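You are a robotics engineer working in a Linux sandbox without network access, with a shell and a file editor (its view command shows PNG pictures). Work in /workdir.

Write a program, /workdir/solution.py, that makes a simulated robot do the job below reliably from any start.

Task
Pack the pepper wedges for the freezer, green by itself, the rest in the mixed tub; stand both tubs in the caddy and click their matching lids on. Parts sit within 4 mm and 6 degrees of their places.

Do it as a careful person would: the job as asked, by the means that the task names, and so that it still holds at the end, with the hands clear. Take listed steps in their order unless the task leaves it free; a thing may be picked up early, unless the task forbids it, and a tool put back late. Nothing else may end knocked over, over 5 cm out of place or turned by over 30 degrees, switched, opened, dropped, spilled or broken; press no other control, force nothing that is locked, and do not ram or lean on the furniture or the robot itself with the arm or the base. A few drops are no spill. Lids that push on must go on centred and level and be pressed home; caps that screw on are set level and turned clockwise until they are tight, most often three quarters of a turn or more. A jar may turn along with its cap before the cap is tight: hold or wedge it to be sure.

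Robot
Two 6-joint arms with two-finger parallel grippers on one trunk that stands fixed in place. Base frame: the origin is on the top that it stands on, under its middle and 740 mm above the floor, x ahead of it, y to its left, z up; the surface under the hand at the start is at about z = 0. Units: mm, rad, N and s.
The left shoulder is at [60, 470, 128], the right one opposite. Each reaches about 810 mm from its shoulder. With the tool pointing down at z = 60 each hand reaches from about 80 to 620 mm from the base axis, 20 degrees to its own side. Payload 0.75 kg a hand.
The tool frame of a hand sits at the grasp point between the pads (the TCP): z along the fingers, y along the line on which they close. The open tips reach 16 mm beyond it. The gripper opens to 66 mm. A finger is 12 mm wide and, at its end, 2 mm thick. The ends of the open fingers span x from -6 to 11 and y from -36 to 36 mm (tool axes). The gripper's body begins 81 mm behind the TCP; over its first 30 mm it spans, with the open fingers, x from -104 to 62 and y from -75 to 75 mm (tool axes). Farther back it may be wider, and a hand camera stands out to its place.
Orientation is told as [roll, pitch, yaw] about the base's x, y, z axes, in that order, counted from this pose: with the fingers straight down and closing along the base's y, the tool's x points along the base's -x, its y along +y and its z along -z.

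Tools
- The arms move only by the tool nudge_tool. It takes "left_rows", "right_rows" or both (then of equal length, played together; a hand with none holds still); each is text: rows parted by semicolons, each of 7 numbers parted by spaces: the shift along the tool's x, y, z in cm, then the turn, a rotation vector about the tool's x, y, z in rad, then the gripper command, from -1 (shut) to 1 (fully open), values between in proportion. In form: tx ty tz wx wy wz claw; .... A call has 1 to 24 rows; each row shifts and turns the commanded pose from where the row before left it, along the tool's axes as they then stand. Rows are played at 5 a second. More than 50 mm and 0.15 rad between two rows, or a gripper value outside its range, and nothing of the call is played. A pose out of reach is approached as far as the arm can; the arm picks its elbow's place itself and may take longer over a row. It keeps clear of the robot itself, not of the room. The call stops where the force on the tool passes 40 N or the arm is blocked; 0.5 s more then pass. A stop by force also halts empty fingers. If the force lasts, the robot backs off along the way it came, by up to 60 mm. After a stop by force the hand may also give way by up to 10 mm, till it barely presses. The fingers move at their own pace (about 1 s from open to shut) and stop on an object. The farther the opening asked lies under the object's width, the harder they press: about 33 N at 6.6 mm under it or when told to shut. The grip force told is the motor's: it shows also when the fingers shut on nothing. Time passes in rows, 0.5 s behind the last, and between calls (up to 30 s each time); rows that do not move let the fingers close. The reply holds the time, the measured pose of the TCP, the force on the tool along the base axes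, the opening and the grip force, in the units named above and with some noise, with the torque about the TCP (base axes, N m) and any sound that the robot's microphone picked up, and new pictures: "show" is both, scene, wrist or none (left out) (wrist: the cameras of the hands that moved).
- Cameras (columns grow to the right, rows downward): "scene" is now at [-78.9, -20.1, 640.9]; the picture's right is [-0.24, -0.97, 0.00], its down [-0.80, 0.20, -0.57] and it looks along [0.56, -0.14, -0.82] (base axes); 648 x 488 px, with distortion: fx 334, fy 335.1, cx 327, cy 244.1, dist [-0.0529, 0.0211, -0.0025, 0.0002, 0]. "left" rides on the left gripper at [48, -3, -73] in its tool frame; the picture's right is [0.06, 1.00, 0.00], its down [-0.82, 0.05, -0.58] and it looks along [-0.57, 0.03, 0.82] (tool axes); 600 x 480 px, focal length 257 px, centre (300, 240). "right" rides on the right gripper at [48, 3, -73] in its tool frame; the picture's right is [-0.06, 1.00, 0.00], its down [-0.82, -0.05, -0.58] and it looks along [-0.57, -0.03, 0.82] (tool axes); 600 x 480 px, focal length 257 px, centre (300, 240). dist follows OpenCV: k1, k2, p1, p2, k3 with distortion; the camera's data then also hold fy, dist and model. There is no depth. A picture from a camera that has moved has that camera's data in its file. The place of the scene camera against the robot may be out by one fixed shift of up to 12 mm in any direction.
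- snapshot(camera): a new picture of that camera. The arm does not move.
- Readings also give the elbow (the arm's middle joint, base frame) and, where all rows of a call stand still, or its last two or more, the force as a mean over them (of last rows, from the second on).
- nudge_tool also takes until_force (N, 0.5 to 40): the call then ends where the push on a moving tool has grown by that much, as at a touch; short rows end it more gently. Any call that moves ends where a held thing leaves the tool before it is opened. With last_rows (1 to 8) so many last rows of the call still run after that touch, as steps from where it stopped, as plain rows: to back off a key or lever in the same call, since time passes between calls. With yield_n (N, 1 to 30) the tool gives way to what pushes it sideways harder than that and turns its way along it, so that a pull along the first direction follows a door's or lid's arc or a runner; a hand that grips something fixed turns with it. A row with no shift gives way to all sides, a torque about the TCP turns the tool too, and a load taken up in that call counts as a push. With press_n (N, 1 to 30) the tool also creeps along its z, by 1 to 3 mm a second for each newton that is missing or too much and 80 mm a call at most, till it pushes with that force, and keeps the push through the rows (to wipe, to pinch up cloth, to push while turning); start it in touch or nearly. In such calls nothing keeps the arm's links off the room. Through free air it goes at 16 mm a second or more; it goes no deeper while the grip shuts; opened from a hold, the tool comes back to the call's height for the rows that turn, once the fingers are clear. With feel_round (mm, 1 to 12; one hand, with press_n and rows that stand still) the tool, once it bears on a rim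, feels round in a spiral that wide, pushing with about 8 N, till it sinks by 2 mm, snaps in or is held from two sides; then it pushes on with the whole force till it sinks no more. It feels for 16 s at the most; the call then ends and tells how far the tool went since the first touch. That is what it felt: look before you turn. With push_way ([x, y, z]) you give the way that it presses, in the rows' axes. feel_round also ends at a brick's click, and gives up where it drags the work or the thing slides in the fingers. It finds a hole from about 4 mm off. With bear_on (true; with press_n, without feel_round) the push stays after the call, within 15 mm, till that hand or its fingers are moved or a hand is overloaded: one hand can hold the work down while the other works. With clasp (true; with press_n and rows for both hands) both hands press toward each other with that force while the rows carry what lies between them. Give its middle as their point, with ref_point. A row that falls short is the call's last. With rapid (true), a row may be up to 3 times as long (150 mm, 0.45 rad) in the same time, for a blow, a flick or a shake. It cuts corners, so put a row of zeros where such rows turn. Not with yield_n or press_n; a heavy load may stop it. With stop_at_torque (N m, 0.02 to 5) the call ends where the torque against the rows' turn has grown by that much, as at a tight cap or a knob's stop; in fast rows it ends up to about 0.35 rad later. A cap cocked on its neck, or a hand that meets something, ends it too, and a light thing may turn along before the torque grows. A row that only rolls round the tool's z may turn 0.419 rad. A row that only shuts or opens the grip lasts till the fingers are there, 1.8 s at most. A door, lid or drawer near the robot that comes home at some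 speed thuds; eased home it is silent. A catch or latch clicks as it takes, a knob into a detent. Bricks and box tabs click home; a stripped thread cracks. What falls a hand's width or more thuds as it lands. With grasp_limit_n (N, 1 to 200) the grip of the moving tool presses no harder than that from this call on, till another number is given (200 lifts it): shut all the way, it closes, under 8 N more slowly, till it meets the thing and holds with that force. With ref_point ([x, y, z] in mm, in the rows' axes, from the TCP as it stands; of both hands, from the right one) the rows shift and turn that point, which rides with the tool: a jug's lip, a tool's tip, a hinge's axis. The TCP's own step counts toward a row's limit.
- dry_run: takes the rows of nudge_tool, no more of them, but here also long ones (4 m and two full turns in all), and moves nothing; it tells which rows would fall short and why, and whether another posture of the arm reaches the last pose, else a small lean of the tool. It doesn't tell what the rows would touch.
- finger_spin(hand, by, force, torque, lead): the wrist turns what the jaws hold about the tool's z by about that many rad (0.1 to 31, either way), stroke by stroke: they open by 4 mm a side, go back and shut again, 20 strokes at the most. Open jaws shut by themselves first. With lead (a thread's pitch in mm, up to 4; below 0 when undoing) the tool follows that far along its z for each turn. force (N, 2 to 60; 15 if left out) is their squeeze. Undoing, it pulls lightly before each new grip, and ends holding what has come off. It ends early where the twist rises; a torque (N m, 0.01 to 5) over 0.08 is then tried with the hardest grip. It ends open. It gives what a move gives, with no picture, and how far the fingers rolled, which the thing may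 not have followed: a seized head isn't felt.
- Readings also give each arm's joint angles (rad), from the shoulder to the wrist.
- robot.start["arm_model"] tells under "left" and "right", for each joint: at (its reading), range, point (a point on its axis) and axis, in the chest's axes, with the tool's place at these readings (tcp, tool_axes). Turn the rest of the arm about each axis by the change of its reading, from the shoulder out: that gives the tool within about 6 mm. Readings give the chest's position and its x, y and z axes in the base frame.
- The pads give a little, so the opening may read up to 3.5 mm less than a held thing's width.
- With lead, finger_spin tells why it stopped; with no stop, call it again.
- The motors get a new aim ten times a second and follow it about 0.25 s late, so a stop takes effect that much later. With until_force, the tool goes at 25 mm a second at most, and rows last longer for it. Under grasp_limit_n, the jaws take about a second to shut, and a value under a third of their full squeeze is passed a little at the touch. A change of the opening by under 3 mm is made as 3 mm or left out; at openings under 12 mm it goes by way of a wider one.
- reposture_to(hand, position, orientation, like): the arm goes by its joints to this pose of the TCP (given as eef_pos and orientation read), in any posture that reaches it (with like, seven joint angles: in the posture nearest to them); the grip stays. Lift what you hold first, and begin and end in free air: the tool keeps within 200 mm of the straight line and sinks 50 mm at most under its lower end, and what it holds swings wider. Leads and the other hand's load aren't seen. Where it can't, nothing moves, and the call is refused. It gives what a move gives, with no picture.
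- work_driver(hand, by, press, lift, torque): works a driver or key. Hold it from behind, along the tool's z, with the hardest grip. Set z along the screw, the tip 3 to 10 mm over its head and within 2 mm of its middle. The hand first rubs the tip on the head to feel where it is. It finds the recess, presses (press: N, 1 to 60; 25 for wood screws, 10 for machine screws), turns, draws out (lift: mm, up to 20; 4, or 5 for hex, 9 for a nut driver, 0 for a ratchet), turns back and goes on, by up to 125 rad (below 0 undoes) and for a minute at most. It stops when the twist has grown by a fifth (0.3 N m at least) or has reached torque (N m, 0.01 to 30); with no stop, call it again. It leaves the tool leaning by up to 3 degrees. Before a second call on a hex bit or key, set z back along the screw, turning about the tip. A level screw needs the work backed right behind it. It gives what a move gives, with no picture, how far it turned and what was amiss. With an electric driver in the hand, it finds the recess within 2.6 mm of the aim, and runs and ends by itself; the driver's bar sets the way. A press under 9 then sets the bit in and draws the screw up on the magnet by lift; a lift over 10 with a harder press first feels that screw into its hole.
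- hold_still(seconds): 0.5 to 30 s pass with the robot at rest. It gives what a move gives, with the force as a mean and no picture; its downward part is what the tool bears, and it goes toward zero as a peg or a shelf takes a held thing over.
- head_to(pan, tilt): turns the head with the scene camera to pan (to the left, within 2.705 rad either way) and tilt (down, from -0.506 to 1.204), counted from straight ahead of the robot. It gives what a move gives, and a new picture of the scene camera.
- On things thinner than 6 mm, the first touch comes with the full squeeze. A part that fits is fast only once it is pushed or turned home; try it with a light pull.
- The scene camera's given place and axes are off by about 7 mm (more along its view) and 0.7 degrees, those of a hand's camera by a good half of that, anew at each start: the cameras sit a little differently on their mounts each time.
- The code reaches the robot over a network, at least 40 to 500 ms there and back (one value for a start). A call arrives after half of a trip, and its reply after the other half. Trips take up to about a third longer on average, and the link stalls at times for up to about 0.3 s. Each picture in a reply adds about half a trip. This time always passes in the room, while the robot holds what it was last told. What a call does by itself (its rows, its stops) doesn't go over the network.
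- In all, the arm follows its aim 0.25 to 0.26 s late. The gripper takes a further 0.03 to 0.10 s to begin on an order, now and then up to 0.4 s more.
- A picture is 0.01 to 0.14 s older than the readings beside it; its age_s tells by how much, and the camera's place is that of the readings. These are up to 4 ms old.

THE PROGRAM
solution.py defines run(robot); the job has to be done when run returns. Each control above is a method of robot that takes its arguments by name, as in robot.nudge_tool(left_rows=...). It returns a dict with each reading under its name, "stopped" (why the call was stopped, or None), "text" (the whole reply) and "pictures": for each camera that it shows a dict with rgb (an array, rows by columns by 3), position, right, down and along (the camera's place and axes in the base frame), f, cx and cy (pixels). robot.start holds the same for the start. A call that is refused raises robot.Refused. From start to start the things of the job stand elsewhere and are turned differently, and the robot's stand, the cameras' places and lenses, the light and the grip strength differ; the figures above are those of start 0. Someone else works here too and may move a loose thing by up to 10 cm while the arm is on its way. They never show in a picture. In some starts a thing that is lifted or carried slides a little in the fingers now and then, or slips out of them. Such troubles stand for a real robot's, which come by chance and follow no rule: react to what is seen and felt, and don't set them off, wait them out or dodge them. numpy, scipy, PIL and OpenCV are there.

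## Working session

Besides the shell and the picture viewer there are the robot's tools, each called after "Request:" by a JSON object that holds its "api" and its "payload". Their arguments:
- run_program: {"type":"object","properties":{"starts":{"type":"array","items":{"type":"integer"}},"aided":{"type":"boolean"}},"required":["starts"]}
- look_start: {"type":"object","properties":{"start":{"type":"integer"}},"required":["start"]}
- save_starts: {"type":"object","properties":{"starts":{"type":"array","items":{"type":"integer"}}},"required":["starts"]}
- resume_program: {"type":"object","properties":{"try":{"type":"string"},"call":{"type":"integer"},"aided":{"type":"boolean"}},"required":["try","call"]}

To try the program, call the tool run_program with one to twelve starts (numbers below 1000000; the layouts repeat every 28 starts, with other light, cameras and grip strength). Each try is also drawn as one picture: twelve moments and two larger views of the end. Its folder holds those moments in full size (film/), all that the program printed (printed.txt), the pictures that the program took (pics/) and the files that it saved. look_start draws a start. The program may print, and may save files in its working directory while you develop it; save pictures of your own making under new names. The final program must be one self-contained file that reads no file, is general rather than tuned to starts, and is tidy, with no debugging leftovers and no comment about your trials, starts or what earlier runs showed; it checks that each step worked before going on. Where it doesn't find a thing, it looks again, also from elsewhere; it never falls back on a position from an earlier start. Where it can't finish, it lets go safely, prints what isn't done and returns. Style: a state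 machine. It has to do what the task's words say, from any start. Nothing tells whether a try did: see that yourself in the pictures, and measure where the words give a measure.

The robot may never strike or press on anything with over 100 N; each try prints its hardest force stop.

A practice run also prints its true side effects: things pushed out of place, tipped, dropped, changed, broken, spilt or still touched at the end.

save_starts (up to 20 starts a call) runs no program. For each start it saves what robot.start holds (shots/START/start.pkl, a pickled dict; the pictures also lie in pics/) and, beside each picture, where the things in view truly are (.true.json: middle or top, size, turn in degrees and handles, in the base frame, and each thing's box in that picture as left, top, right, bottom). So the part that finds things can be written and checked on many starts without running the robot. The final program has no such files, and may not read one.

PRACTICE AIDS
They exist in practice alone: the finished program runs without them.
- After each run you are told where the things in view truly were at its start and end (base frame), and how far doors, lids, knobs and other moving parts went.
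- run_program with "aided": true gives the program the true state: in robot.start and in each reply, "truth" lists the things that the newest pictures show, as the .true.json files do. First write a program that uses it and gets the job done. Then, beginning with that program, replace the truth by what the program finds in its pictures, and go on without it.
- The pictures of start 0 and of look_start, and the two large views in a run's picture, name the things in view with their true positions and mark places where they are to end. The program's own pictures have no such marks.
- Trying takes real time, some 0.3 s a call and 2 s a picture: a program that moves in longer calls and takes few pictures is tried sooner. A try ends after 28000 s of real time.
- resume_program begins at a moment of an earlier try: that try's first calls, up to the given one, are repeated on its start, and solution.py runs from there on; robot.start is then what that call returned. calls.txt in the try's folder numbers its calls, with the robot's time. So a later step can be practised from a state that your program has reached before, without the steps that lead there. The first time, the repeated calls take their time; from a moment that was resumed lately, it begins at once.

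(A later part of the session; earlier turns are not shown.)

```bash
cd /workdir; python3 dev/summ.py 031; awk '/^\[9[0-9]\] .*pick_wedge/{f=1} f{print} /^\[12[0-9]\] .*(relay|drop)/{exit}' runs/031_start4005/trace.txt | cut -c1-170 | head -50; grep -B12 -A14 "lid is not where" runs/031_start4005/trace.txt | cut -c1-170
```

```text
031_start4005 calls 323 Fz 13 lid presses 2 {'board': 0.73, 'caddy': 0.43, 'G': 0.53, 'M': 0.51, 'refit': 0.3, 'Gw': 0.65, 'Mw': 0.8, 'Glid': 0.58, 'Mlid': 0.86} grips [26, 26, 26, 25, 26, 33, 26, 26, 32, 26, 26, 26]
      Setback: the left hand stopped in row 5 (left hand): the held thing left the tool; the commanded pose is now the measured one
      Setback: the green tub's lid is not where it was
031_start4011 calls 275 Fz 11 lid presses 2 {'board': 0.63, 'caddy': 0.45, 'G': 0.53, 'M': 0.5, 'refit': 0.31, 'Gw': 0.75, 'Mw': 0.88, 'Glid': 0.9, 'Mlid': 0.75} grips [36, 26, 26, 26, 26, 26, 26, 26, 38, 25, 26]
031_start4026 calls 318 Fz 12 lid presses 2 {'board': 0.66, 'caddy': 0.49, 'G': 0.51, 'M': 0.48, 'refit': 0.33, 'Gw': 0.76, 'Mw': 0.86, 'Glid': 0.88, 'Mlid': 0.8} grips [38, 26, 26, 35, 26, 36, 26, 27, 26, 26, 30, 26, 26, 25, 26, 25]
031_start4027 calls 337 Fz 16 lid presses 4 {'board': 0.72, 'caddy': 0.52, 'G': 0.49, 'M': 0.48, 'refit': 0.25, 'Gw': 0.75, 'Mw': 0.86, 'Glid': 0.88, 'Mlid': 0.87} grips [26, 26, 26, 26, 26, 26, 38, 26, 33, 35, 25, 25, 26, 26]
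031_start4028 calls 323 Fz 14 lid presses 2 {'board': 0.72, 'caddy': 0.44, 'G': 0.51, 'M': 0.49, 'refit': 0.3, 'Gw': 0.74, 'Mw': 0.81, 'Glid': 0.87, 'Mlid': 0.8} grips [26, 32, 26, 26, 26, 26, 36, 26, 26, 25, 34, 26, 26, 25, 26]
[99] t=183 pick_wedge left ('mixed', array([454.6, 137.4,  12. ]))
     100 to [454.6 137.4 105. ] 2 miss [-1.3  2.7 -1.9] 0.5 lean 0 tw -0.9 F [-16.5, 14.2, -4.1]
     level tilt [2.2 1.4 0. ] rise -1.1 trust 2 merit 0.64
     wedge [466.3 141.3   9.9] axis z 0.3 crown z 1.0 misfit 0.5 (array([-1.7, -2.7,  1.9]), [0.0, 15.0])
     102 to [455.3 140.3  60.2] 3 miss [ 1.7 -1.   2.8] 0.6 lean 8 tw -2.3 F [3.4, -2.9, 5.3]
     level tilt [3.1 1.7 0. ] rise 0.3 trust 20 merit 0.70
     wedge [463.9 142.7   6.9] axis z 0.0 crown z 1.0 misfit 0.6 (array([-4.1, -1.3, -1.1]), [0.0, 15.0])
     104 to [456.4 141.4  39.4] 1 miss [0.4 0.2 1.7] 0.3 lean 8 tw -2.2 F [2.8, -2.8, 5.9]
     105 to [458.7 141.8  22.6] 1 miss [0.3 0.5 0.7] 0.2 lean 8 tw -2.2 F [4.4, -3.1, 5.5]
     106 to [459.3 141.9  18.6] 1 miss [0.1 1.2 1. ] 0.3 lean 8 tw -2.2 F [-7.6, 6.6, 3.6]
     press (2, 1.2) None moved [ 1.   0.2 -2.1] F [-4.9, 4.4, 6.5]
     grip (0, 6) 32.9
   ! 109 nudge_tool stopped in row 5 (left hand): the held thing left the tool; the commanded pose is now the measured one None
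Setback: the left hand stopped in row 5 (left hand): the held thing left the tool; the commanded pose is now the measured one
[109] t=203 recover left 
     grip (0,) 0.0
     grip (8.0,) 8.0
     112 to [454.1 140.1  94.3] 1 miss [-1.7  0.2 -2.6] 0.5 lean 9 tw -2.2 F [-1.4, 2.0, -7.9]
[112] t=208 survey left 
     114 to [280. 490. 260.] 2 miss [-1.  -1.1 -0.8] 0.2 lean 0 tw -0.1 F [1.7, -1.1, -8.8]
     wedges [('m', 465, 138, 8), ('g', 349, 80, 3), ('m', 296, 76, 3)] leaflets [array([ 487.4, -123.3]), array([474.1, 527.9])]
[115] t=215 pick_wedge left ('green', array([348.6,  80.3,  12. ]))
     116 to [348.6  80.3 105. ] 2 miss [-2.1  1.8 -4.6] 0.9 lean 0 tw -0.0 F [-11.7, 15.8, -3.8]
     level tilt [2.3 1.7 0. ] rise -0.8 trust 9 merit 0.66
     wedge [345.4  80.8  16.9] axis z 0.0 crown z 1.0 misfit 0.3 (array([-2.6, -3.2, -1.1]), [10.0, 25.0])
     118 to [345.   85.7  73. ] 2 miss [-0.3  1.  -1.2] 0.2 lean 8 tw -0.6 F [10.5, -14.9, -1.4]
     level tilt [2.3 1.7 0. ] rise -2.4 trust 6 merit 0.55
     wedge [346.2  80.4  16.9] axis z 0.0 crown z 1.0 misfit 0.5 (array([-1.8, -3.6, -1.1]), [10.0, 25.0])
     120 to [346.   82.4  52.3] 1 miss [-1.1  1.1 -2. ] 0.3 lean 8 tw -0.6 F [3.0, -1.7, 4.8]
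     121 to [346.2  80.   35.4] 1 miss [-0.4  0.  -1.5] 0.3 lean 8 tw -0.6 F [1.8, -1.3, 4.5]
     122 to [346.3  79.4  31.5] 1 miss [-1.1 -0.2 -1. ] 0.4 lean 8 tw -0.6 F [1.0, -3.0, 4.5]
     press (2, 1.2) None moved [ 0.7 -0.4 -1.9] F [0.5, -2.1, 8.6]
     grip (0, 6) 26.2
     125 to [344.6  77.5  58.4] 1 miss [0.7 1.1 0.7] 0.7 lean 8 tw -0.6 F [0.0, -0.1, -8.1]
[125] t=233 relay_wedge left 
     wedges [] leaflets [array([ 478.7, -117.6]), array([474. , 527.9])]
[259] t=469 sight_lid right 
     260 to [ 482.2 -442.7   95. ] 2 miss [-0.2  0.4 -0.8] 0.3 lean 0 tw -0.3 F [-12.7, -1.3, -0.1]
     level tilt [ 0.6 -0.4  0. ] rise 3.1 trust 2 merit 0.94
     sight green tub's lid True [ 476.7 -441.6   -1.7] [-0.3 -2.6] merit 0.94 
[261] t=472 sight_tub right 
     263 to [357.  -54.9 108.6] 4 miss [ 1.   0.4 -0.5] 0.6 lean 16 tw 0.6 F [-8.2, -11.0, -2.6]
     sight green tub True [356.6 -52.3   1.9] [-0.4  0.7] merit 0.74 
[264] t=478 pick_lid right 
     265 to [ 465.4 -445.9   70.9] 3 miss [-1.4  1.5 -2.8] 0.5 lean 16 tw 0.4 F [2.9, 1.2, 6.2]
     level tilt [-0.1  0.7  0. ] rise 1.9 trust 1 merit 0.58
     sight green tub's lid True [ 382.1 -427.3   -0.7] [-0.9  1.7] merit 0.58 
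Setback: the green tub's lid is not where it was
[266] t=482 recover right 
     grip (41.6,) 41.6
     268 to [ 457.3 -447.3   93.9] 1 miss [0.1 0.9 0.8] 0.1 lean 16 tw 0.4 F [0.6, 1.6, -8.8]
[268] t=485 survey right 
     269 to [ 280. -490.  260.] 2 miss [-1.7 -0.1 -0.7] 0.6 lean 0 tw 0.1 F [0.9, 1.9, -7.1]
     wedges [] leaflets [array([ 478.9, -117.9]), array([473.9, 527.8])]
[270] t=488 sight_lid right 
     271 to [ 387.6 -433.1   95. ] 2 miss [ 0.1  0.7 -0.6] 0.6 lean 0 tw -0.0 F [-11.0, -1.7, -0.4]
     level tilt [-0.4  0.1  0. ] rise 3.2 trust 3 merit 0.92
     sight green tub's lid True [ 382.3 -432.7   -2.5] [-0.7 -3.7] merit 0.92 
[272] t=491 sight_tub right 
     273 to [356.6 -49.1 106.4] 2 miss [ 0.9 -1.1 -1.1] 0.6 lean 0 tw 0.6 F [-12.0, -16.6, -4.0]
     sight green tub True [358.1 -52.7   2.3] [1.1 0.3] merit 0.68 
[274] t=495 pick_lid right 
```

```bash
cd /workdir; sed -n '/sight_lid/,$p' runs/031_start4027/trace.txt | cut -c1-150 | head -100
```

```text
[261] t=456 sight_lid right 
     262 to [ 466.1 -474.    95. ] 2 miss [-0.8  1.7 -1.5] 0.5 lean 0 tw -0.0 F [-12.1, 0.0, -0.2]
     level tilt [1.7 0.2 0. ] rise 2.5 trust 3 merit 0.92
     sight green tub's lid True [ 459.3 -476.2   -0.6] [-0.7 -5.2] merit 0.92 
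[263] t=458 sight_tub right 
     265 to [233.4 -95.3 108. ] 2 miss [ 1.3 -2.1 -3.4] 0.9 lean 0 tw 1.4 F [-3.5, -10.4, -2.7]
     sight green tub True [235.5 -96.1   3.5] [3.5 5.9] merit 0.87 
[266] t=465 pick_lid right 
     267 to [ 462.3 -475.7   71.9] 3 miss [-0.7  0.6 -4.3] 0.5 lean 0 tw 0.2 F [3.2, -0.3, 5.1]
     level tilt [2.  0.2 0. ] rise 2.5 trust 4 merit 0.88
     sight green tub's lid True [ 459.6 -474.3   -0.4] [-0.4 -3.3] merit 0.88 
     269 to [ 462.5 -473.9   50.1] 1 miss [-0.4  0.8 -3.6] 0.3 lean 0 tw 0.1 F [1.5, 0.2, 5.5]
     270 to [ 462.5 -473.9   32.1] 1 miss [-1.4 -0.6 -0.7] 0.6 lean 0 tw 0.1 F [-0.4, 0.3, 4.8]
     271 to [ 462.5 -473.9   28.1] 1 miss [-0.2 -0.2 -0.5] 0.2 lean 0 tw 0.1 F [4.3, 1.2, 7.0]
     grip (0, 200) 12.0
     273 to [ 462.9 -475.3   57.2] 1 miss [0.7 0.1 1.6] 0.1 lean 0 tw 0.1 F [-0.4, -0.4, -7.4]
[273] t=478 press_lid right 
     275 to [234.7 -97.4 104.6] 3 miss [ 1.5 -1.  -3.7] 0.7 lean 1 tw 1.4 F [-3.8, -10.3, -0.6]
     load shift [ 1.5 -0.3  0.4] [-0.8  0.6  0. ]
     277 to [234.5 -95.4  96.8] 1 miss [ 2.1 -0.5 -2.6] 0.4 lean 1 tw 1.4 F [0.4, 1.5, 4.0]
     278 to [234.5 -95.4  89.8] 1 miss [ 0.5 -0.3 -1.7] 0.2 lean 1 tw 1.4 F [2.2, 3.4, 4.0]
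     279 to [234.5 -95.4  80.8] 1 miss [-1.1  1.1  1. ] 0.2 lean 1 tw 1.4 F [1.3, 0.9, 9.0]
     press (5, 1) None moved [-0.1 -0.1 -0.5] F [1.7, 2.7, 9.9]
     press (15, 2) None moved [ 0.3  0.8 -1.5] F [1.6, 3.5, 19.2]
     press (28, 2) None moved [ 0.6  1.3 -0.6] F [0.8, 1.8, 32.5]
     press (1, 1) None moved [-1.9 -3.7 -0.1] F [-3.7, -8.0, 2.7]
     284 to [234.5 -95.4 103.8] 1 miss [ 0.  -0.4 -6.7] 0.8 lean 1 tw 1.4 F [0.3, -0.5, -7.7]
     load shift [-0.   0.5  0.1] [1.6 0.1 0. ]
     286 to [236.5 -94.4  92.7] 1 miss [-0.1  0.6 -2.7] 0.6 lean 1 tw 1.4 F [4.9, 13.3, -0.3]
     287 to [236.5 -94.4  80.7] 1 miss [-0.2  0.1  1.6] 0.3 lean 1 tw 1.4 F [1.9, 3.4, 12.7]
     press (5, 1) None moved [0. 0. 0.] F [-2.1, -2.4, 8.7]
     press (15, 2) None moved [ 0.8  0.9 -1.2] F [0.7, 4.9, 21.3]
     press (28, 2) None moved [ 0.5  1.6 -1.1] F [0.8, 4.1, 31.9]
     press (1, 1) None moved [-1.4 -3.8  1.5] F [-5.1, -7.2, 4.0]
     292 to [236.5 -94.4 103.7] 1 miss [ 0.7 -0.2 -7.3] 1.5 lean 1 tw 1.4 F [0.3, -0.8, -8.6]
     load shift [ 0.4  0.3 -0.3] [ 1.2 -2.   0. ]
     294 to [231.7 -96.8  92.9] 1 miss [-0.2 -1.1 -1.6] 0.3 lean 2 tw 1.4 F [5.6, 14.1, 0.4]
     295 to [231.7 -96.8  87.9] 1 miss [-0.2 -1.1 -2.9] 0.5 lean 2 tw 1.4 F [0.5, 1.3, 5.6]
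     296 to [231.7 -96.8  87.9] 1 miss [ 0.2 -0.5  0.2] 0.4 lean 2 tw 1.4 F [-0.7, 0.1, -6.5]
     297 to [231.7 -96.8  80.9] 1 miss [ 0.4 -0.  -2.3] 0.6 lean 2 tw 1.4 F [1.1, 2.0, 7.9]
     press (5, 1) None moved [ 0.   0.2 -0.2] F [1.5, 2.8, 10.1]
     press (15, 2) None moved [ 0.5  1.3 -0.9] F [0.3, 0.5, 18.2]
   ! 300 nudge_tool None snap
     press (28, 2) None moved [ 0.1  1.9 -0.5] F [-0.4, 3.2, 34.0]
     press (1, 1) None moved [-1.5 -4.3  0.3] F [-3.1, -8.7, 3.8]
     grip (20.0,) 19.7
     303 to [229.9 -97.6 117.4] 1 miss [-0.3 -0.  -7. ] 1.3 lean 2 tw 1.4 F [1.1, -0.1, -8.0]
[303] t=529 check_lid right 
     304 to [234.7 -97.4 134.6] 1 miss [-0.1  0.4 -2. ] 0.2 lean 1 tw 1.4 F [-1.1, 0.7, -7.0]
[305] t=530 survey right 
     307 to [ 280. -490.  260.] 2 miss [-1.   2.2 -2.1] 0.6 lean 0 tw 0.1 F [-7.2, 0.9, -7.1]
     wedges [] leaflets [array([ 485.9, -148.5]), array([486.1, 543.6])]
[308] t=537 sight_lid right 
     309 to [ 225.2 -457.6   95. ] 2 miss [-1.1 -1.3 -1.2] 0.6 lean 0 tw 0.3 F [-0.6, 1.8, 6.0]
     level tilt [1.3 0.5 0. ] rise 1.7 trust 3 merit 0.91
     sight mixed tub's lid True [ 223.2 -461.6   -0.7] [ 0.2 -7.6] merit 0.91 
[310] t=540 sight_tub right 
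     311 to [ 334.  -165.5  107.9] 2 miss [ 0.9 -2.9 -2.2] 0.8 lean 0 tw -1.4 F [-7.5, -10.4, -3.0]
     sight mixed tub True [ 326.  -165.8    3.3] [0.  1.2] merit 0.89 
[312] t=543 pick_lid right 
     314 to [ 223.7 -458.6   71.8] 3 miss [-0.4 -0.5 -2.9] 0.5 lean 0 tw 1.3 F [0.3, 0.4, 6.4]
     level tilt [1.7 1.1 0. ] rise 2.0 trust 3 merit 0.87
     sight mixed tub's lid True [ 225.1 -459.5   -0.7] [ 2.1 -5.5] merit 0.87 
     316 to [ 225.5 -456.5   49.8] 1 miss [-0.6  1.1 -0.7] 0.5 lean 0 tw 1.3 F [1.8, -1.9, 5.7]
     317 to [ 225.5 -456.5   31.8] 1 miss [-0.4  0.3 -1.1] 0.3 lean 0 tw 1.3 F [0.2, 2.6, 6.2]
     318 to [ 225.5 -456.5   27.8] 1 miss [-0.4  0.3 -0.6] 0.4 lean 0 tw 1.3 F [0.0, -0.8, 7.3]
     grip (0, 200) 12.0
     320 to [ 225.8 -456.3   57. ] 1 miss [ 0.7 -0.5  0.8] 0.2 lean 1 tw 1.3 F [1.3, 0.6, -8.7]
[320] t=557 press_lid right 
     322 to [ 334.9 -168.4  105.7] 3 miss [-0.7 -1.7 -0.7] 0.3 lean 1 tw -1.4 F [1.5, 0.9, 4.4]
     load shift [2.8 0.2 0.5] [ 0.4  1.6 -0. ]
     324 to [ 325.6 -165.4  101.5] 1 miss [ 0.4 -1.7  2.3] 0.2 lean 2 tw -1.4 F [9.0, 10.5, 0.4]
     325 to [ 325.6 -165.4   96.5] 1 miss [-0.3 -0.3 -1.2] 0.1 lean 2 tw -1.4 F [0.6, 1.1, 5.2]
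     326 to [ 325.6 -165.4   92.5] 1 miss [-0.9 -0.6 -1.1] 0.2 lean 2 tw -1.4 F [1.4, 1.8, 4.5]
     327 to [ 325.6 -165.4   87.5] 1 miss [-0.3  0.2 -0.6] 0.1 lean 2 tw -1.4 F [-0.4, 1.5, 5.5]
     328 to [ 325.6 -165.4   80.5] 1 miss [ 0.7 -0.5  1. ] 0.3 lean 2 tw -1.4 F [1.1, 2.9, 6.0]
     press (5, 1) None moved [ 0.4  0.1 -3.1] F [1.2, 4.5, 10.1]
   ! 330 nudge_tool None snap
     press (15, 2) None moved [ 0.6  0.8 -1.5] F [1.4, 3.3, 21.6]
     press (1, 1) None moved [-1.6 -2.1  0.4] F [-4.1, -4.0, 3.1]
     grip (19.8,) 19.7
     333 to [ 325.3 -166.8  117.2] 1 miss [-0.4 -1.3 -5.5] 1.2 lean 2 tw -1.4 F [-0.2, -0.7, -7.6]
[333] t=580 check_lid right 
     334 to [ 334.9 -168.4  135.7] 1 miss [-0.6 -1.5 -2.2] 0.5 lean 1 tw -1.4 F [-0.8, 0.4, -7.1]
[335] t=581 survey right 
     336 to [ 280. -490.  260.] 2 miss [ 0.2  2.2 -0.6] 0.2 lean 0 tw 0.1 F [2.2, 0.6, -6.7]
     wedges [] leaflets [array([ 486. , -148.5]), array([485.8, 543.4])]
[337] t=585 withdraw right 
Done: no wedge lies loose; both tubs are in the caddy and shut.
```

Request:
{"api": "run_program", "payload": {"starts": [4004,4006,4007,4008,4009], "aided": true}}

```text
start 4004: the program ran to its end; ended at 487 s after 283 calls; force stops 0; side effects: none; picture: runs/032_start4004/film.png
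truly, at the start (base frame, mm): freezer caddy middle [166.0, -111.0, 11.0], turned 180.0 degrees; green pepper tub middle [156.0, -266.0, 27.0], turned 61.0 degrees; mixed pepper tub middle [327.0, -264.0, 27.0], turned -104.0 degrees; green pepper wedge middle [204.0, 3.0, 12.0], turned -147.0 degrees; green pepper wedge middle [309.0, 240.0, 8.0], turned -129.0 degrees; green pepper wedge middle [392.0, 49.0, 18.0], turned -97.0 degrees; red pepper wedge middle [156.0, 138.0, 8.0], turned 143.0 degrees; orange pepper wedge middle [254.0, 31.0, 18.0], turned -43.0 degrees; yellow pepper wedge middle [401.0, 95.0, 18.0], turned 5.0 degrees; tub lid middle [437.0, -400.0, 13.0], turned -174.0 degrees; tub lid middle [235.0, -458.0, 13.0], turned -26.0 degrees; small white chopping board middle [313.0, 80.0, 5.0], turned -78.0 degrees; leaflet middle [572.0, -102.0, 133.0], turned -92.0 degrees; rice ball middle [253.0, 329.0, 23.0], turned -90.0 degrees; rice ball middle [323.0, 339.0, 23.0], turned -20.0 degrees; rice ball middle [393.0, 329.0, 23.0], turned 50.0 degrees
truly, at the end (base frame, mm): freezer caddy middle [161.0, -120.0, 11.0], turned -179.0 degrees; green pepper tub middle [217.0, -121.0, 31.0], turned 77.0 degrees; mixed pepper tub middle [103.0, -123.0, 31.0], turned -104.0 degrees; green pepper wedge middle [219.0, -103.0, 16.0], turned -96.0 degrees; green pepper wedge middle [216.0, -114.0, 23.0], turned -97.0 degrees; orange pepper wedge middle [85.0, -137.0, 16.0], turned -139.0 degrees; yellow pepper wedge middle [109.0, -122.0, 23.0], turned 45.0 degrees; tub lid middle [217.0, -121.0, 65.0], turned -177.0 degrees; tub lid middle [103.0, -123.0, 65.0], turned 2.0 degrees; pepper roaster middle [308.0, 559.0, 16.0], turned -90.0 degrees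; rice ball middle [323.0, 339.0, 23.0], turned -20.0 degrees; rice ball middle [253.0, 329.0, 23.0], turned -90.0 degrees; oblong plate middle [323.0, 334.0, 6.0], turned -90.0 degrees; rice ball middle [393.0, 329.0, 23.0], turned 50.0 degrees; leaflet middle [582.0, 539.0, 133.0], turned -90.0 degrees
[283 withdraw] Done: no wedge lies loose; both tubs are in the caddy and shut.
calls 283 t 487.4 cpu 24 MB 161

start 4006: the program ran to its end; ended at 547 s after 305 calls; force stops 0; side effects: none; picture: runs/032_start4006/film.png
truly, at the start (base frame, mm): freezer caddy middle [257.0, -121.0, 11.0], turned 130.0 degrees; green pepper tub middle [252.0, -317.0, 27.0], turned -83.0 degrees; mixed pepper tub middle [393.0, -343.0, 27.0], turned -89.0 degrees; green pepper wedge middle [237.0, 75.0, 18.0], turned -6.0 degrees; green pepper wedge middle [330.0, 152.0, 18.0], turned 109.0 degrees; green pepper wedge middle [429.0, 35.0, 18.0], turned -178.0 degrees; red pepper wedge middle [177.0, 103.0, 8.0], turned 29.0 degrees; orange pepper wedge middle [305.0, 46.0, 18.0], turned -27.0 degrees; yellow pepper wedge middle [382.0, 98.0, 18.0], turned 68.0 degrees; tub lid middle [530.0, -473.0, 13.0], turned -153.0 degrees; tub lid middle [219.0, -467.0, 13.0], turned -31.0 degrees; small white chopping board middle [337.0, 109.0, 5.0], turned -91.0 degrees; leaflet middle [582.0, -121.0, 133.0], turned -90.0 degrees; rice ball middle [253.0, 329.0, 23.0], turned -90.0 degrees; rice ball middle [323.0, 339.0, 23.0], turned -20.0 degrees; rice ball middle [393.0, 329.0, 23.0], turned 50.0 degrees
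truly, at the end (base frame, mm): freezer caddy middle [250.0, -132.0, 11.0], turned 128.0 degrees; green pepper tub middle [215.0, -88.0, 31.0], turned -37.0 degrees; mixed pepper tub middle [286.0, -179.0, 31.0], turned -60.0 degrees; green pepper wedge middle [215.0, -76.0, 16.0], turned 93.0 degrees; orange pepper wedge middle [272.0, -196.0, 16.0], turned -126.0 degrees; tub lid middle [215.0, -88.0, 65.0], turned -48.0 degrees; tub lid middle [286.0, -179.0, 65.0], turned 132.0 degrees; pepper roaster middle [308.0, 559.0, 16.0], turned -90.0 degrees; rice ball middle [323.0, 339.0, 23.0], turned -20.0 degrees; rice ball middle [253.0, 329.0, 23.0], turned -90.0 degrees; oblong plate middle [323.0, 334.0, 6.0], turned -90.0 degrees; rice ball middle [393.0, 329.0, 23.0], turned 50.0 degrees; leaflet middle [582.0, 539.0, 133.0], turned -90.0 degrees; bamboo chopping board middle [328.0, 821.0, 5.0], turned -90.0 degrees
[305 withdraw] Done: no wedge lies loose; both tubs are in the caddy and shut.
calls 305 t 547.3 cpu 27 MB 161

start 4007: the program ran to its end; ended at 550 s after 269 calls; force stops 0; side effects: none; picture: runs/032_start4007/film.png
truly, at the start (base frame, mm): freezer caddy middle [308.0, -172.0, 11.0], turned -84.0 degrees; green pepper tub middle [238.0, -369.0, 27.0], turned -1.0 degrees; mixed pepper tub middle [396.0, -365.0, 27.0], turned -91.0 degrees; green pepper wedge middle [189.0, -81.0, 8.0], turned 141.0 degrees; green pepper wedge middle [286.0, 115.0, 23.0], turned 104.0 degrees; green pepper wedge middle [378.0, -13.0, 13.0], turned -110.0 degrees; red pepper wedge middle [213.0, 109.0, 18.0], turned -126.0 degrees; orange pepper wedge middle [294.0, 40.0, 18.0], turned 20.0 degrees; yellow pepper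 wedge middle [327.0, 83.0, 18.0], turned -178.0 degrees; tub lid middle [499.0, -520.0, 13.0], turned -28.0 degrees; tub lid middle [279.0, -507.0, 13.0], turned 161.0 degrees; small white chopping board middle [280.0, 76.0, 5.0], turned -96.0 degrees; leaflet middle [570.0, -132.0, 133.0], turned -90.0 degrees; rice ball middle [253.0, 279.0, 23.0], turned -90.0 degrees; rice ball middle [323.0, 289.0, 23.0], turned -20.0 degrees; rice ball middle [393.0, 279.0, 23.0], turned 50.0 degrees
truly, at the end (base frame, mm): freezer caddy middle [310.0, -172.0, 11.0], turned -83.0 degrees; green pepper tub middle [304.0, -117.0, 31.0], turned 27.0 degrees; mixed pepper tub middle [317.0, -231.0, 31.0], turned -61.0 degrees; orange pepper wedge middle [302.0, -246.0, 16.0], turned 43.0 degrees; yellow pepper wedge middle [328.0, -216.0, 16.0], turned 47.0 degrees; tub lid middle [304.0, -117.0, 65.0], turned 95.0 degrees; tub lid middle [317.0, -231.0, 65.0], turned -84.0 degrees; pepper roaster middle [308.0, 509.0, 16.0], turned -90.0 degrees; rice ball middle [323.0, 289.0, 23.0], turned -20.0 degrees; rice ball middle [253.0, 279.0, 23.0], turned -90.0 degrees; cored green pepper middle [328.0, 726.0, 38.0], turned -78.0 degrees; oblong plate middle [323.0, 284.0, 6.0], turned -90.0 degrees; rice ball middle [393.0, 279.0, 23.0], turned 50.0 degrees; leaflet middle [582.0, 489.0, 133.0], turned -90.0 degrees; cored red pepper middle [416.0, 725.0, 38.0], turned -90.0 degrees; bamboo chopping board middle [328.0, 771.0, 5.0], turned -90.0 degrees
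[269 withdraw] Done: no wedge lies loose; both tubs are in the caddy and shut.
calls 269 t 549.6 cpu 25 MB 160

start 4008: the program ran to its end; ended at 580 s after 305 calls; force stops 0; side effects: none; picture: runs/032_start4008/film.png
truly, at the start (base frame, mm): freezer caddy middle [358.0, -121.0, 11.0], turned -90.0 degrees; green pepper tub middle [179.0, -336.0, 27.0], turned 23.0 degrees; mixed pepper tub middle [328.0, -337.0, 27.0], turned 175.0 degrees; green pepper wedge middle [226.0, 40.0, 8.0], turned 18.0 degrees; green pepper wedge middle [388.0, 133.0, 23.0], turned 112.0 degrees; green pepper wedge middle [404.0, 76.0, 18.0], turned -143.0 degrees; red pepper wedge middle [293.0, 103.0, 18.0], turned 41.0 degrees; orange pepper wedge middle [381.0, 28.0, 18.0], turned -147.0 degrees; yellow pepper wedge middle [440.0, 141.0, 18.0], turned 43.0 degrees; tub lid middle [541.0, -456.0, 13.0], turned 113.0 degrees; tub lid middle [173.0, -112.0, 13.0], turned -112.0 degrees; small white chopping board middle [387.0, 93.0, 5.0], turned -88.0 degrees; rice ball middle [303.0, 329.0, 23.0], turned -90.0 degrees; leaflet middle [632.0, -121.0, 133.0], turned -90.0 degrees; rice ball middle [373.0, 339.0, 23.0], turned -20.0 degrees; rice ball middle [443.0, 329.0, 23.0], turned 50.0 degrees
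truly, at the end (base frame, mm): freezer caddy middle [306.0, -177.0, 11.0], turned -91.0 degrees; green pepper tub middle [307.0, -121.0, 31.0], turned 27.0 degrees; mixed pepper tub middle [303.0, -236.0, 31.0], turned -165.0 degrees; orange pepper wedge middle [289.0, -252.0, 16.0], turned 43.0 degrees; yellow pepper wedge middle [311.0, -233.0, 25.0], turned -139.0 degrees; tub lid middle [307.0, -121.0, 65.0], turned -94.0 degrees; tub lid middle [303.0, -236.0, 65.0], turned -94.0 degrees; pepper roaster middle [358.0, 559.0, 16.0], turned -90.0 degrees; rice ball middle [303.0, 329.0, 23.0], turned -90.0 degrees; rice ball middle [373.0, 339.0, 23.0], turned -20.0 degrees; oblong plate middle [373.0, 334.0, 6.0], turned -90.0 degrees; rice ball middle [443.0, 329.0, 23.0], turned 50.0 degrees; leaflet middle [632.0, 539.0, 133.0], turned -90.0 degrees; cored red pepper middle [466.0, 775.0, 38.0], turned -90.0 degrees; bamboo chopping board middle [378.0, 821.0, 5.0], turned -90.0 degrees
[305 withdraw] Done: no wedge lies loose; both tubs are in the caddy and shut.
calls 305 t 580.1 cpu 25 MB 160

start 4009: the program ran to its end; ended at 518 s after 635 calls; force stops 0; side effects: none; picture: runs/032_start4009/film.png
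truly, at the start (base frame, mm): freezer caddy middle [287.0, -168.0, 11.0], turned 36.0 degrees; green pepper tub middle [308.0, -357.0, 27.0], turned -90.0 degrees; mixed pepper tub middle [463.0, -383.0, 27.0], turned -85.0 degrees; green pepper wedge middle [246.0, 48.0, 18.0], turned -56.0 degrees; green pepper wedge middle [297.0, 64.0, 18.0], turned -127.0 degrees; green pepper wedge middle [479.0, -72.0, 8.0], turned -49.0 degrees; red pepper wedge middle [275.0, 153.0, 18.0], turned -154.0 degrees; orange pepper wedge middle [363.0, 33.0, 18.0], turned 95.0 degrees; yellow pepper wedge middle [465.0, 83.0, 18.0], turned 45.0 degrees; tub lid middle [461.0, -542.0, 13.0], turned 139.0 degrees; tub lid middle [259.0, -497.0, 13.0], turned -22.0 degrees; small white chopping board middle [353.0, 67.0, 5.0], turned -98.0 degrees; rice ball middle [303.0, 279.0, 23.0], turned -90.0 degrees; rice ball middle [373.0, 289.0, 23.0], turned -20.0 degrees; oblong plate middle [373.0, 284.0, 6.0], turned -90.0 degrees; leaflet middle [633.0, -169.0, 133.0], turned -89.0 degrees
truly, at the end (base frame, mm): freezer caddy middle [287.0, -168.0, 11.0], turned 36.0 degrees; green pepper tub middle [308.0, -357.0, 27.0], turned -90.0 degrees; mixed pepper tub middle [463.0, -383.0, 27.0], turned -85.0 degrees; green pepper wedge middle [246.0, 48.0, 18.0], turned -56.0 degrees; green pepper wedge middle [297.0, 64.0, 18.0], turned -127.0 degrees; green pepper wedge middle [479.0, -72.0, 8.0], turned -49.0 degrees; red pepper wedge middle [275.0, 153.0, 18.0], turned -154.0 degrees; orange pepper wedge middle [363.0, 33.0, 18.0], turned 95.0 degrees; yellow pepper wedge middle [465.0, 83.0, 18.0], turned 45.0 degrees; tub lid middle [461.0, -542.0, 13.0], turned 139.0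 degrees; tub lid middle [259.0, -497.0, 13.0], turned -22.0 degrees; small white chopping board middle [353.0, 67.0, 5.0], turned -98.0 degrees; rice ball middle [443.0, 279.0, 23.0], turned 50.0 degrees; rice ball middle [373.0, 289.0, 23.0], turned -20.0 degrees; oblong plate middle [373.0, 284.0, 6.0], turned -90.0 degrees; rice ball middle [303.0, 279.0, 23.0], turned -90.0 degrees
here it was
[242 measure] Setback: the board is not where it was
[252 measure] Setback: the board is not where it was
[262 measure] Setback: the board is not where it was
[272 measure] Setback: the board is not where it was
[282 measure] Setback: the board is not where it was
[292 measure] Setback: the board is not where it was
[302 measure] Setback: the board is not where it was
[312 measure] Setback: the board is not where it was
[322 measure] Setback: the board is not where it was
[332 measure] Setback: the board is not where it was
[342 measure] Setback: the board is not where it was
[352 measure] Setback: the board is not where it was
[362 measure] Setback: the board is not where it was
[372 measure] Setback: the board is not where it was
[382 measure] Setback: the board is not where it was
[392 measure] Setback: the board is not where it was
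[402 measure] Setback: the board is not where it was
[412 measure] Setback: the board is not where it was
[422 measure] Setback: the board is not where it was
[432 measure] Setback: the board is not where it was
[442 measure] Setback: the board is not where it was
[452 measure] Setback: the board is not where it was
[462 measure] Setback: the board is not where it was
[472 measure] Setback: the board is not where it was
[482 measure] Setback: the board is not where it was
[492 measure] Setback: the board is not where it was
[502 measure] Setback: the board is not where it was
[512 measure] Setback: the board is not where it was
[522 measure] Setback: the board is not where it was
[532 measure] Setback: the board is not where it was
[542 measure] Setback: the board is not where it was
[552 measure] Setback: the board is not where it was
[562 measure] Setback: the board is not where it was
[572 measure] Setback: the board is not where it was
[582 measure] Setback: the board is not where it was
[592 measure] Setback: the board is not where it was
[602 measure] Setback: the board is not where it was
[612 measure] Setback: the board is not where it was
[622 measure] Setback: the board is not where it was
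[632 measure] Setback: the board is not where it was
[635 withdraw] Not done: 6 wedges lie loose; the green tub is not in the caddy; the mixed tub is not in the caddy; the green tub's lid is not on; the mixed tub's lid is not on
[635 withdraw] Not confirmed: only 0 wedges were seen going into the green tub.
[635 withdraw] Not confirmed: only 0 wedges were seen going into the mixed tub.
calls 635 t 517.5 cpu 99 MB 144
```

```bash
cd /workdir && ls runs | tail -12 && wc -l src/*.py && head -60 runs/032_start4009/trace.txt
```

```text
030_start3042
030_start3048
031_start4005
031_start4011
031_start4026
031_start4027
031_start4028
032_start4004
032_start4006
032_start4007
032_start4008
032_start4009
   10 src/00_head.py
  270 src/10_view.py
  312 src/20_arm.py
  341 src/30_things.py
   87 src/40_wedges.py
  130 src/50_table.py
  118 src/60_grasps.py
  595 src/70_job.py
 1863 total
[0] t=0 survey right 
   ! 1 nudge_tool stopped in row 15 (left hand): the arm was blocked; the commanded pose is now the measured one None
Setback: the left hand stopped in row 15 (left hand): the arm was blocked; the commanded pose is now the measured one
[1] t=4 recover left 
[1] t=4 survey left 
     2 to [280. 490. 260.] 2 miss [ 152.4 -368.6   -3.2] 1.3 lean 0 tw -0.1 F [-2.9, 2.8, -2.2]
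     3 to [ 280. -490.  260.] 2 miss [-1.4  0.3 -3. ] 0.3 lean 0 tw 0.1 F [9.8, 0.5, 5.5]
     wedges [('g', 457, -69, 22), ('m', 451, 80, 14), ('m', 350, 32, 12), ('g', 283, 61, 13), ('m', 258, 151, 16), ('g', 233, 48, 13)] leaflets [array([ 512.6, -171.3])]
[4] t=9 measure right 
     5 to [338.6  65.1 135. ] 2 miss [ 93.7  56.1 122. ] 55.6 lean 0 tw -0.0 F [4.4, -4.1, 5.2]
     sight board False [348.9  40.8   0. ] [ -4.1 -26.2] merit 0.62 
     7 to [348.9  40.8 135. ] 2 miss [ 83.4  80.4 122.1] 56.2 lean 0 tw -0.0 F [4.6, -3.3, 2.6]
     sight board False [348.9  40.8   0. ] [ -4.1 -26.2] merit 0.62 
     9 to [348.9  40.8 175. ] 2 miss [83.4 80.4 82.2] 29.8 lean 3 tw 1.5 F [3.8, -3.0, 3.6]
     sight board False [348.8  40.8   0. ] [ -4.2 -26.2] merit 0.62 
     11 to [348.8  40.8 215. ] 2 miss [83.5 80.4 42.3] 98.8 lean 9 tw 2.7 F [2.7, -3.2, 2.2]
     sight board False [348.9  40.8   0. ] [ -4.1 -26.2] merit 0.62 
Setback: the board is not where it was
[12] t=14 recover left 
[12] t=14 survey left 
     13 to [280. 490. 260.] 2 miss [ 152.4 -368.7   -2.6] 1.4 lean 0 tw -0.1 F [3.1, -2.3, 2.4]
     wedges [('g', 457, -69, 21), ('m', 451, 80, 14), ('m', 351, 32, 12), ('g', 283, 61, 14), ('m', 258, 151, 17), ('g', 233, 48, 13)] leaflets [array([ 523.5, -170.2])]
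[14] t=17 measure right 
     15 to [338.6  65.1 135. ] 2 miss [ 93.7  56.2 122.5] 55.7 lean 0 tw -0.0 F [2.1, -2.1, 2.4]
     sight board False [349.   40.9   0. ] [ -4.  -26.1] merit 0.62 
     17 to [349.   40.9 135. ] 2 miss [ 83.3  80.4 122.5] 56.2 lean 0 tw -0.0 F [1.7, -2.3, 1.5]
     sight board False [348.9  40.8   0. ] [ -4.1 -26.2] merit 0.62 
     19 to [348.9  40.8 175. ] 2 miss [83.4 80.5 82.5] 29.8 lean 3 tw 1.5 F [1.9, -1.8, 2.3]
     sight board False [349.   40.9   0. ] [ -4.  -26.1] merit 0.62 
     21 to [349.   40.9 215. ] 2 miss [83.3 80.4 42.5] 98.8 lean 9 tw 2.7 F [0.8, -3.0, 0.8]
     sight board False [348.9  40.8   0. ] [ -4.1 -26.2] merit 0.62 
Setback: the board is not where it was
[22] t=23 recover left 
[22] t=23 survey left 
     23 to [280. 490. 260.] 2 miss [ 152.3 -368.7   -2.5] 1.4 lean 0 tw -0.1 F [1.9, -1.8, 1.1]
     wedges [('g', 457, -69, 21), ('m', 451, 80, 14), ('m', 351, 32, 12), ('g', 283, 61, 13), ('m', 258, 151, 17), ('g', 233, 48, 13)] leaflets [array([ 523.6, -170.1]), array([513.8, 483.6])]
[24] t=25 measure right 
     25 to [338.6  65.  135. ] 2 miss [ 93.7  56.3 122.6] 55.7 lean 0 tw -0.0 F [1.4, -1.2, 0.8]
     sight board False [348.8  40.8   0. ] [ -4.2 -26.2] merit 0.63 
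     27 to [348.8  40.8 135. ] 2 miss [ 83.5  80.5 122.6] 56.2 lean 0 tw -0.0 F [0.9, -0.1, 1.0]
     sight board False [348.9  40.9   0. ] [ -4.1 -26.1] merit 0.62 
     29 to [348.9  40.9 175. ] 2 miss [83.4 80.4 82.6] 29.8 lean 3 tw 1.5 F [1.1, -1.4, 0.7]
     sight board False [349.   40.9   0. ] [ -4.  -26.1] merit 0.63 
     31 to [349.   40.9 215. ] 2 miss [83.3 80.4 42.6] 98.8 lean 9 tw 2.7 F [0.5, -0.4, -0.2]
     sight board False [348.8  40.9   0. ] [ -4.2 -26.1] merit 0.63 
Setback: the board is not where it was
[32] t=31 recover left 
[32] t=31 survey left 
     33 to [280. 490. 260.] 2 miss [ 152.3 -368.7   -2.4] 1.4 lean 0 tw -0.1 F [0.4, -0.3, 0.0]
     wedges [('g', 458, -69, 21), ('m', 451, 80, 14), ('m', 351, 32, 12), ('g', 283, 61, 13), ('m', 258, 152, 17), ('g', 233, 48, 13)] leaflets [array([ 523.5, -170.1]), array([513.8, 483.6])]
[34] t=34 measure right 
     35 to [338.6  65.1 135. ] 2 miss [ 93.7  56.2 122.5] 55.6 lean 0 tw -0.0 F [0.0, -0.3, 0.4]
     sight board False [348.8  40.8   0. ] [ -4.2 -26.2] merit 0.63 
     37 to [348.8  40.8 135. ] 2 miss [ 83.5  80.5 122.5] 56.2 lean 0 tw -0.0 F [0.8, 0.2, 0.1]
     sight board False [348.8  40.8   0. ] [ -4.2 -26.2] merit 0.63 
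     39 to [348.8  40.8 175. ] 2 miss [83.5 80.5 82.5] 29.8 lean 3 tw 1.5 F [-0.6, -0.9, 0.4]
     sight board False [348.8  40.9   0. ] [ -4.2 -26.1] merit 0.62 
     41 to [348.8  40.9 215. ] 2 miss [83.5 80.4 42.5] 98.8 lean 9 tw 2.7 F [-0.1, -0.5, 0.1]
     sight board False [348.8  40.8   0. ] [ -4.2 -26.2] merit 0.62 
Setback: the board is not where it was
```

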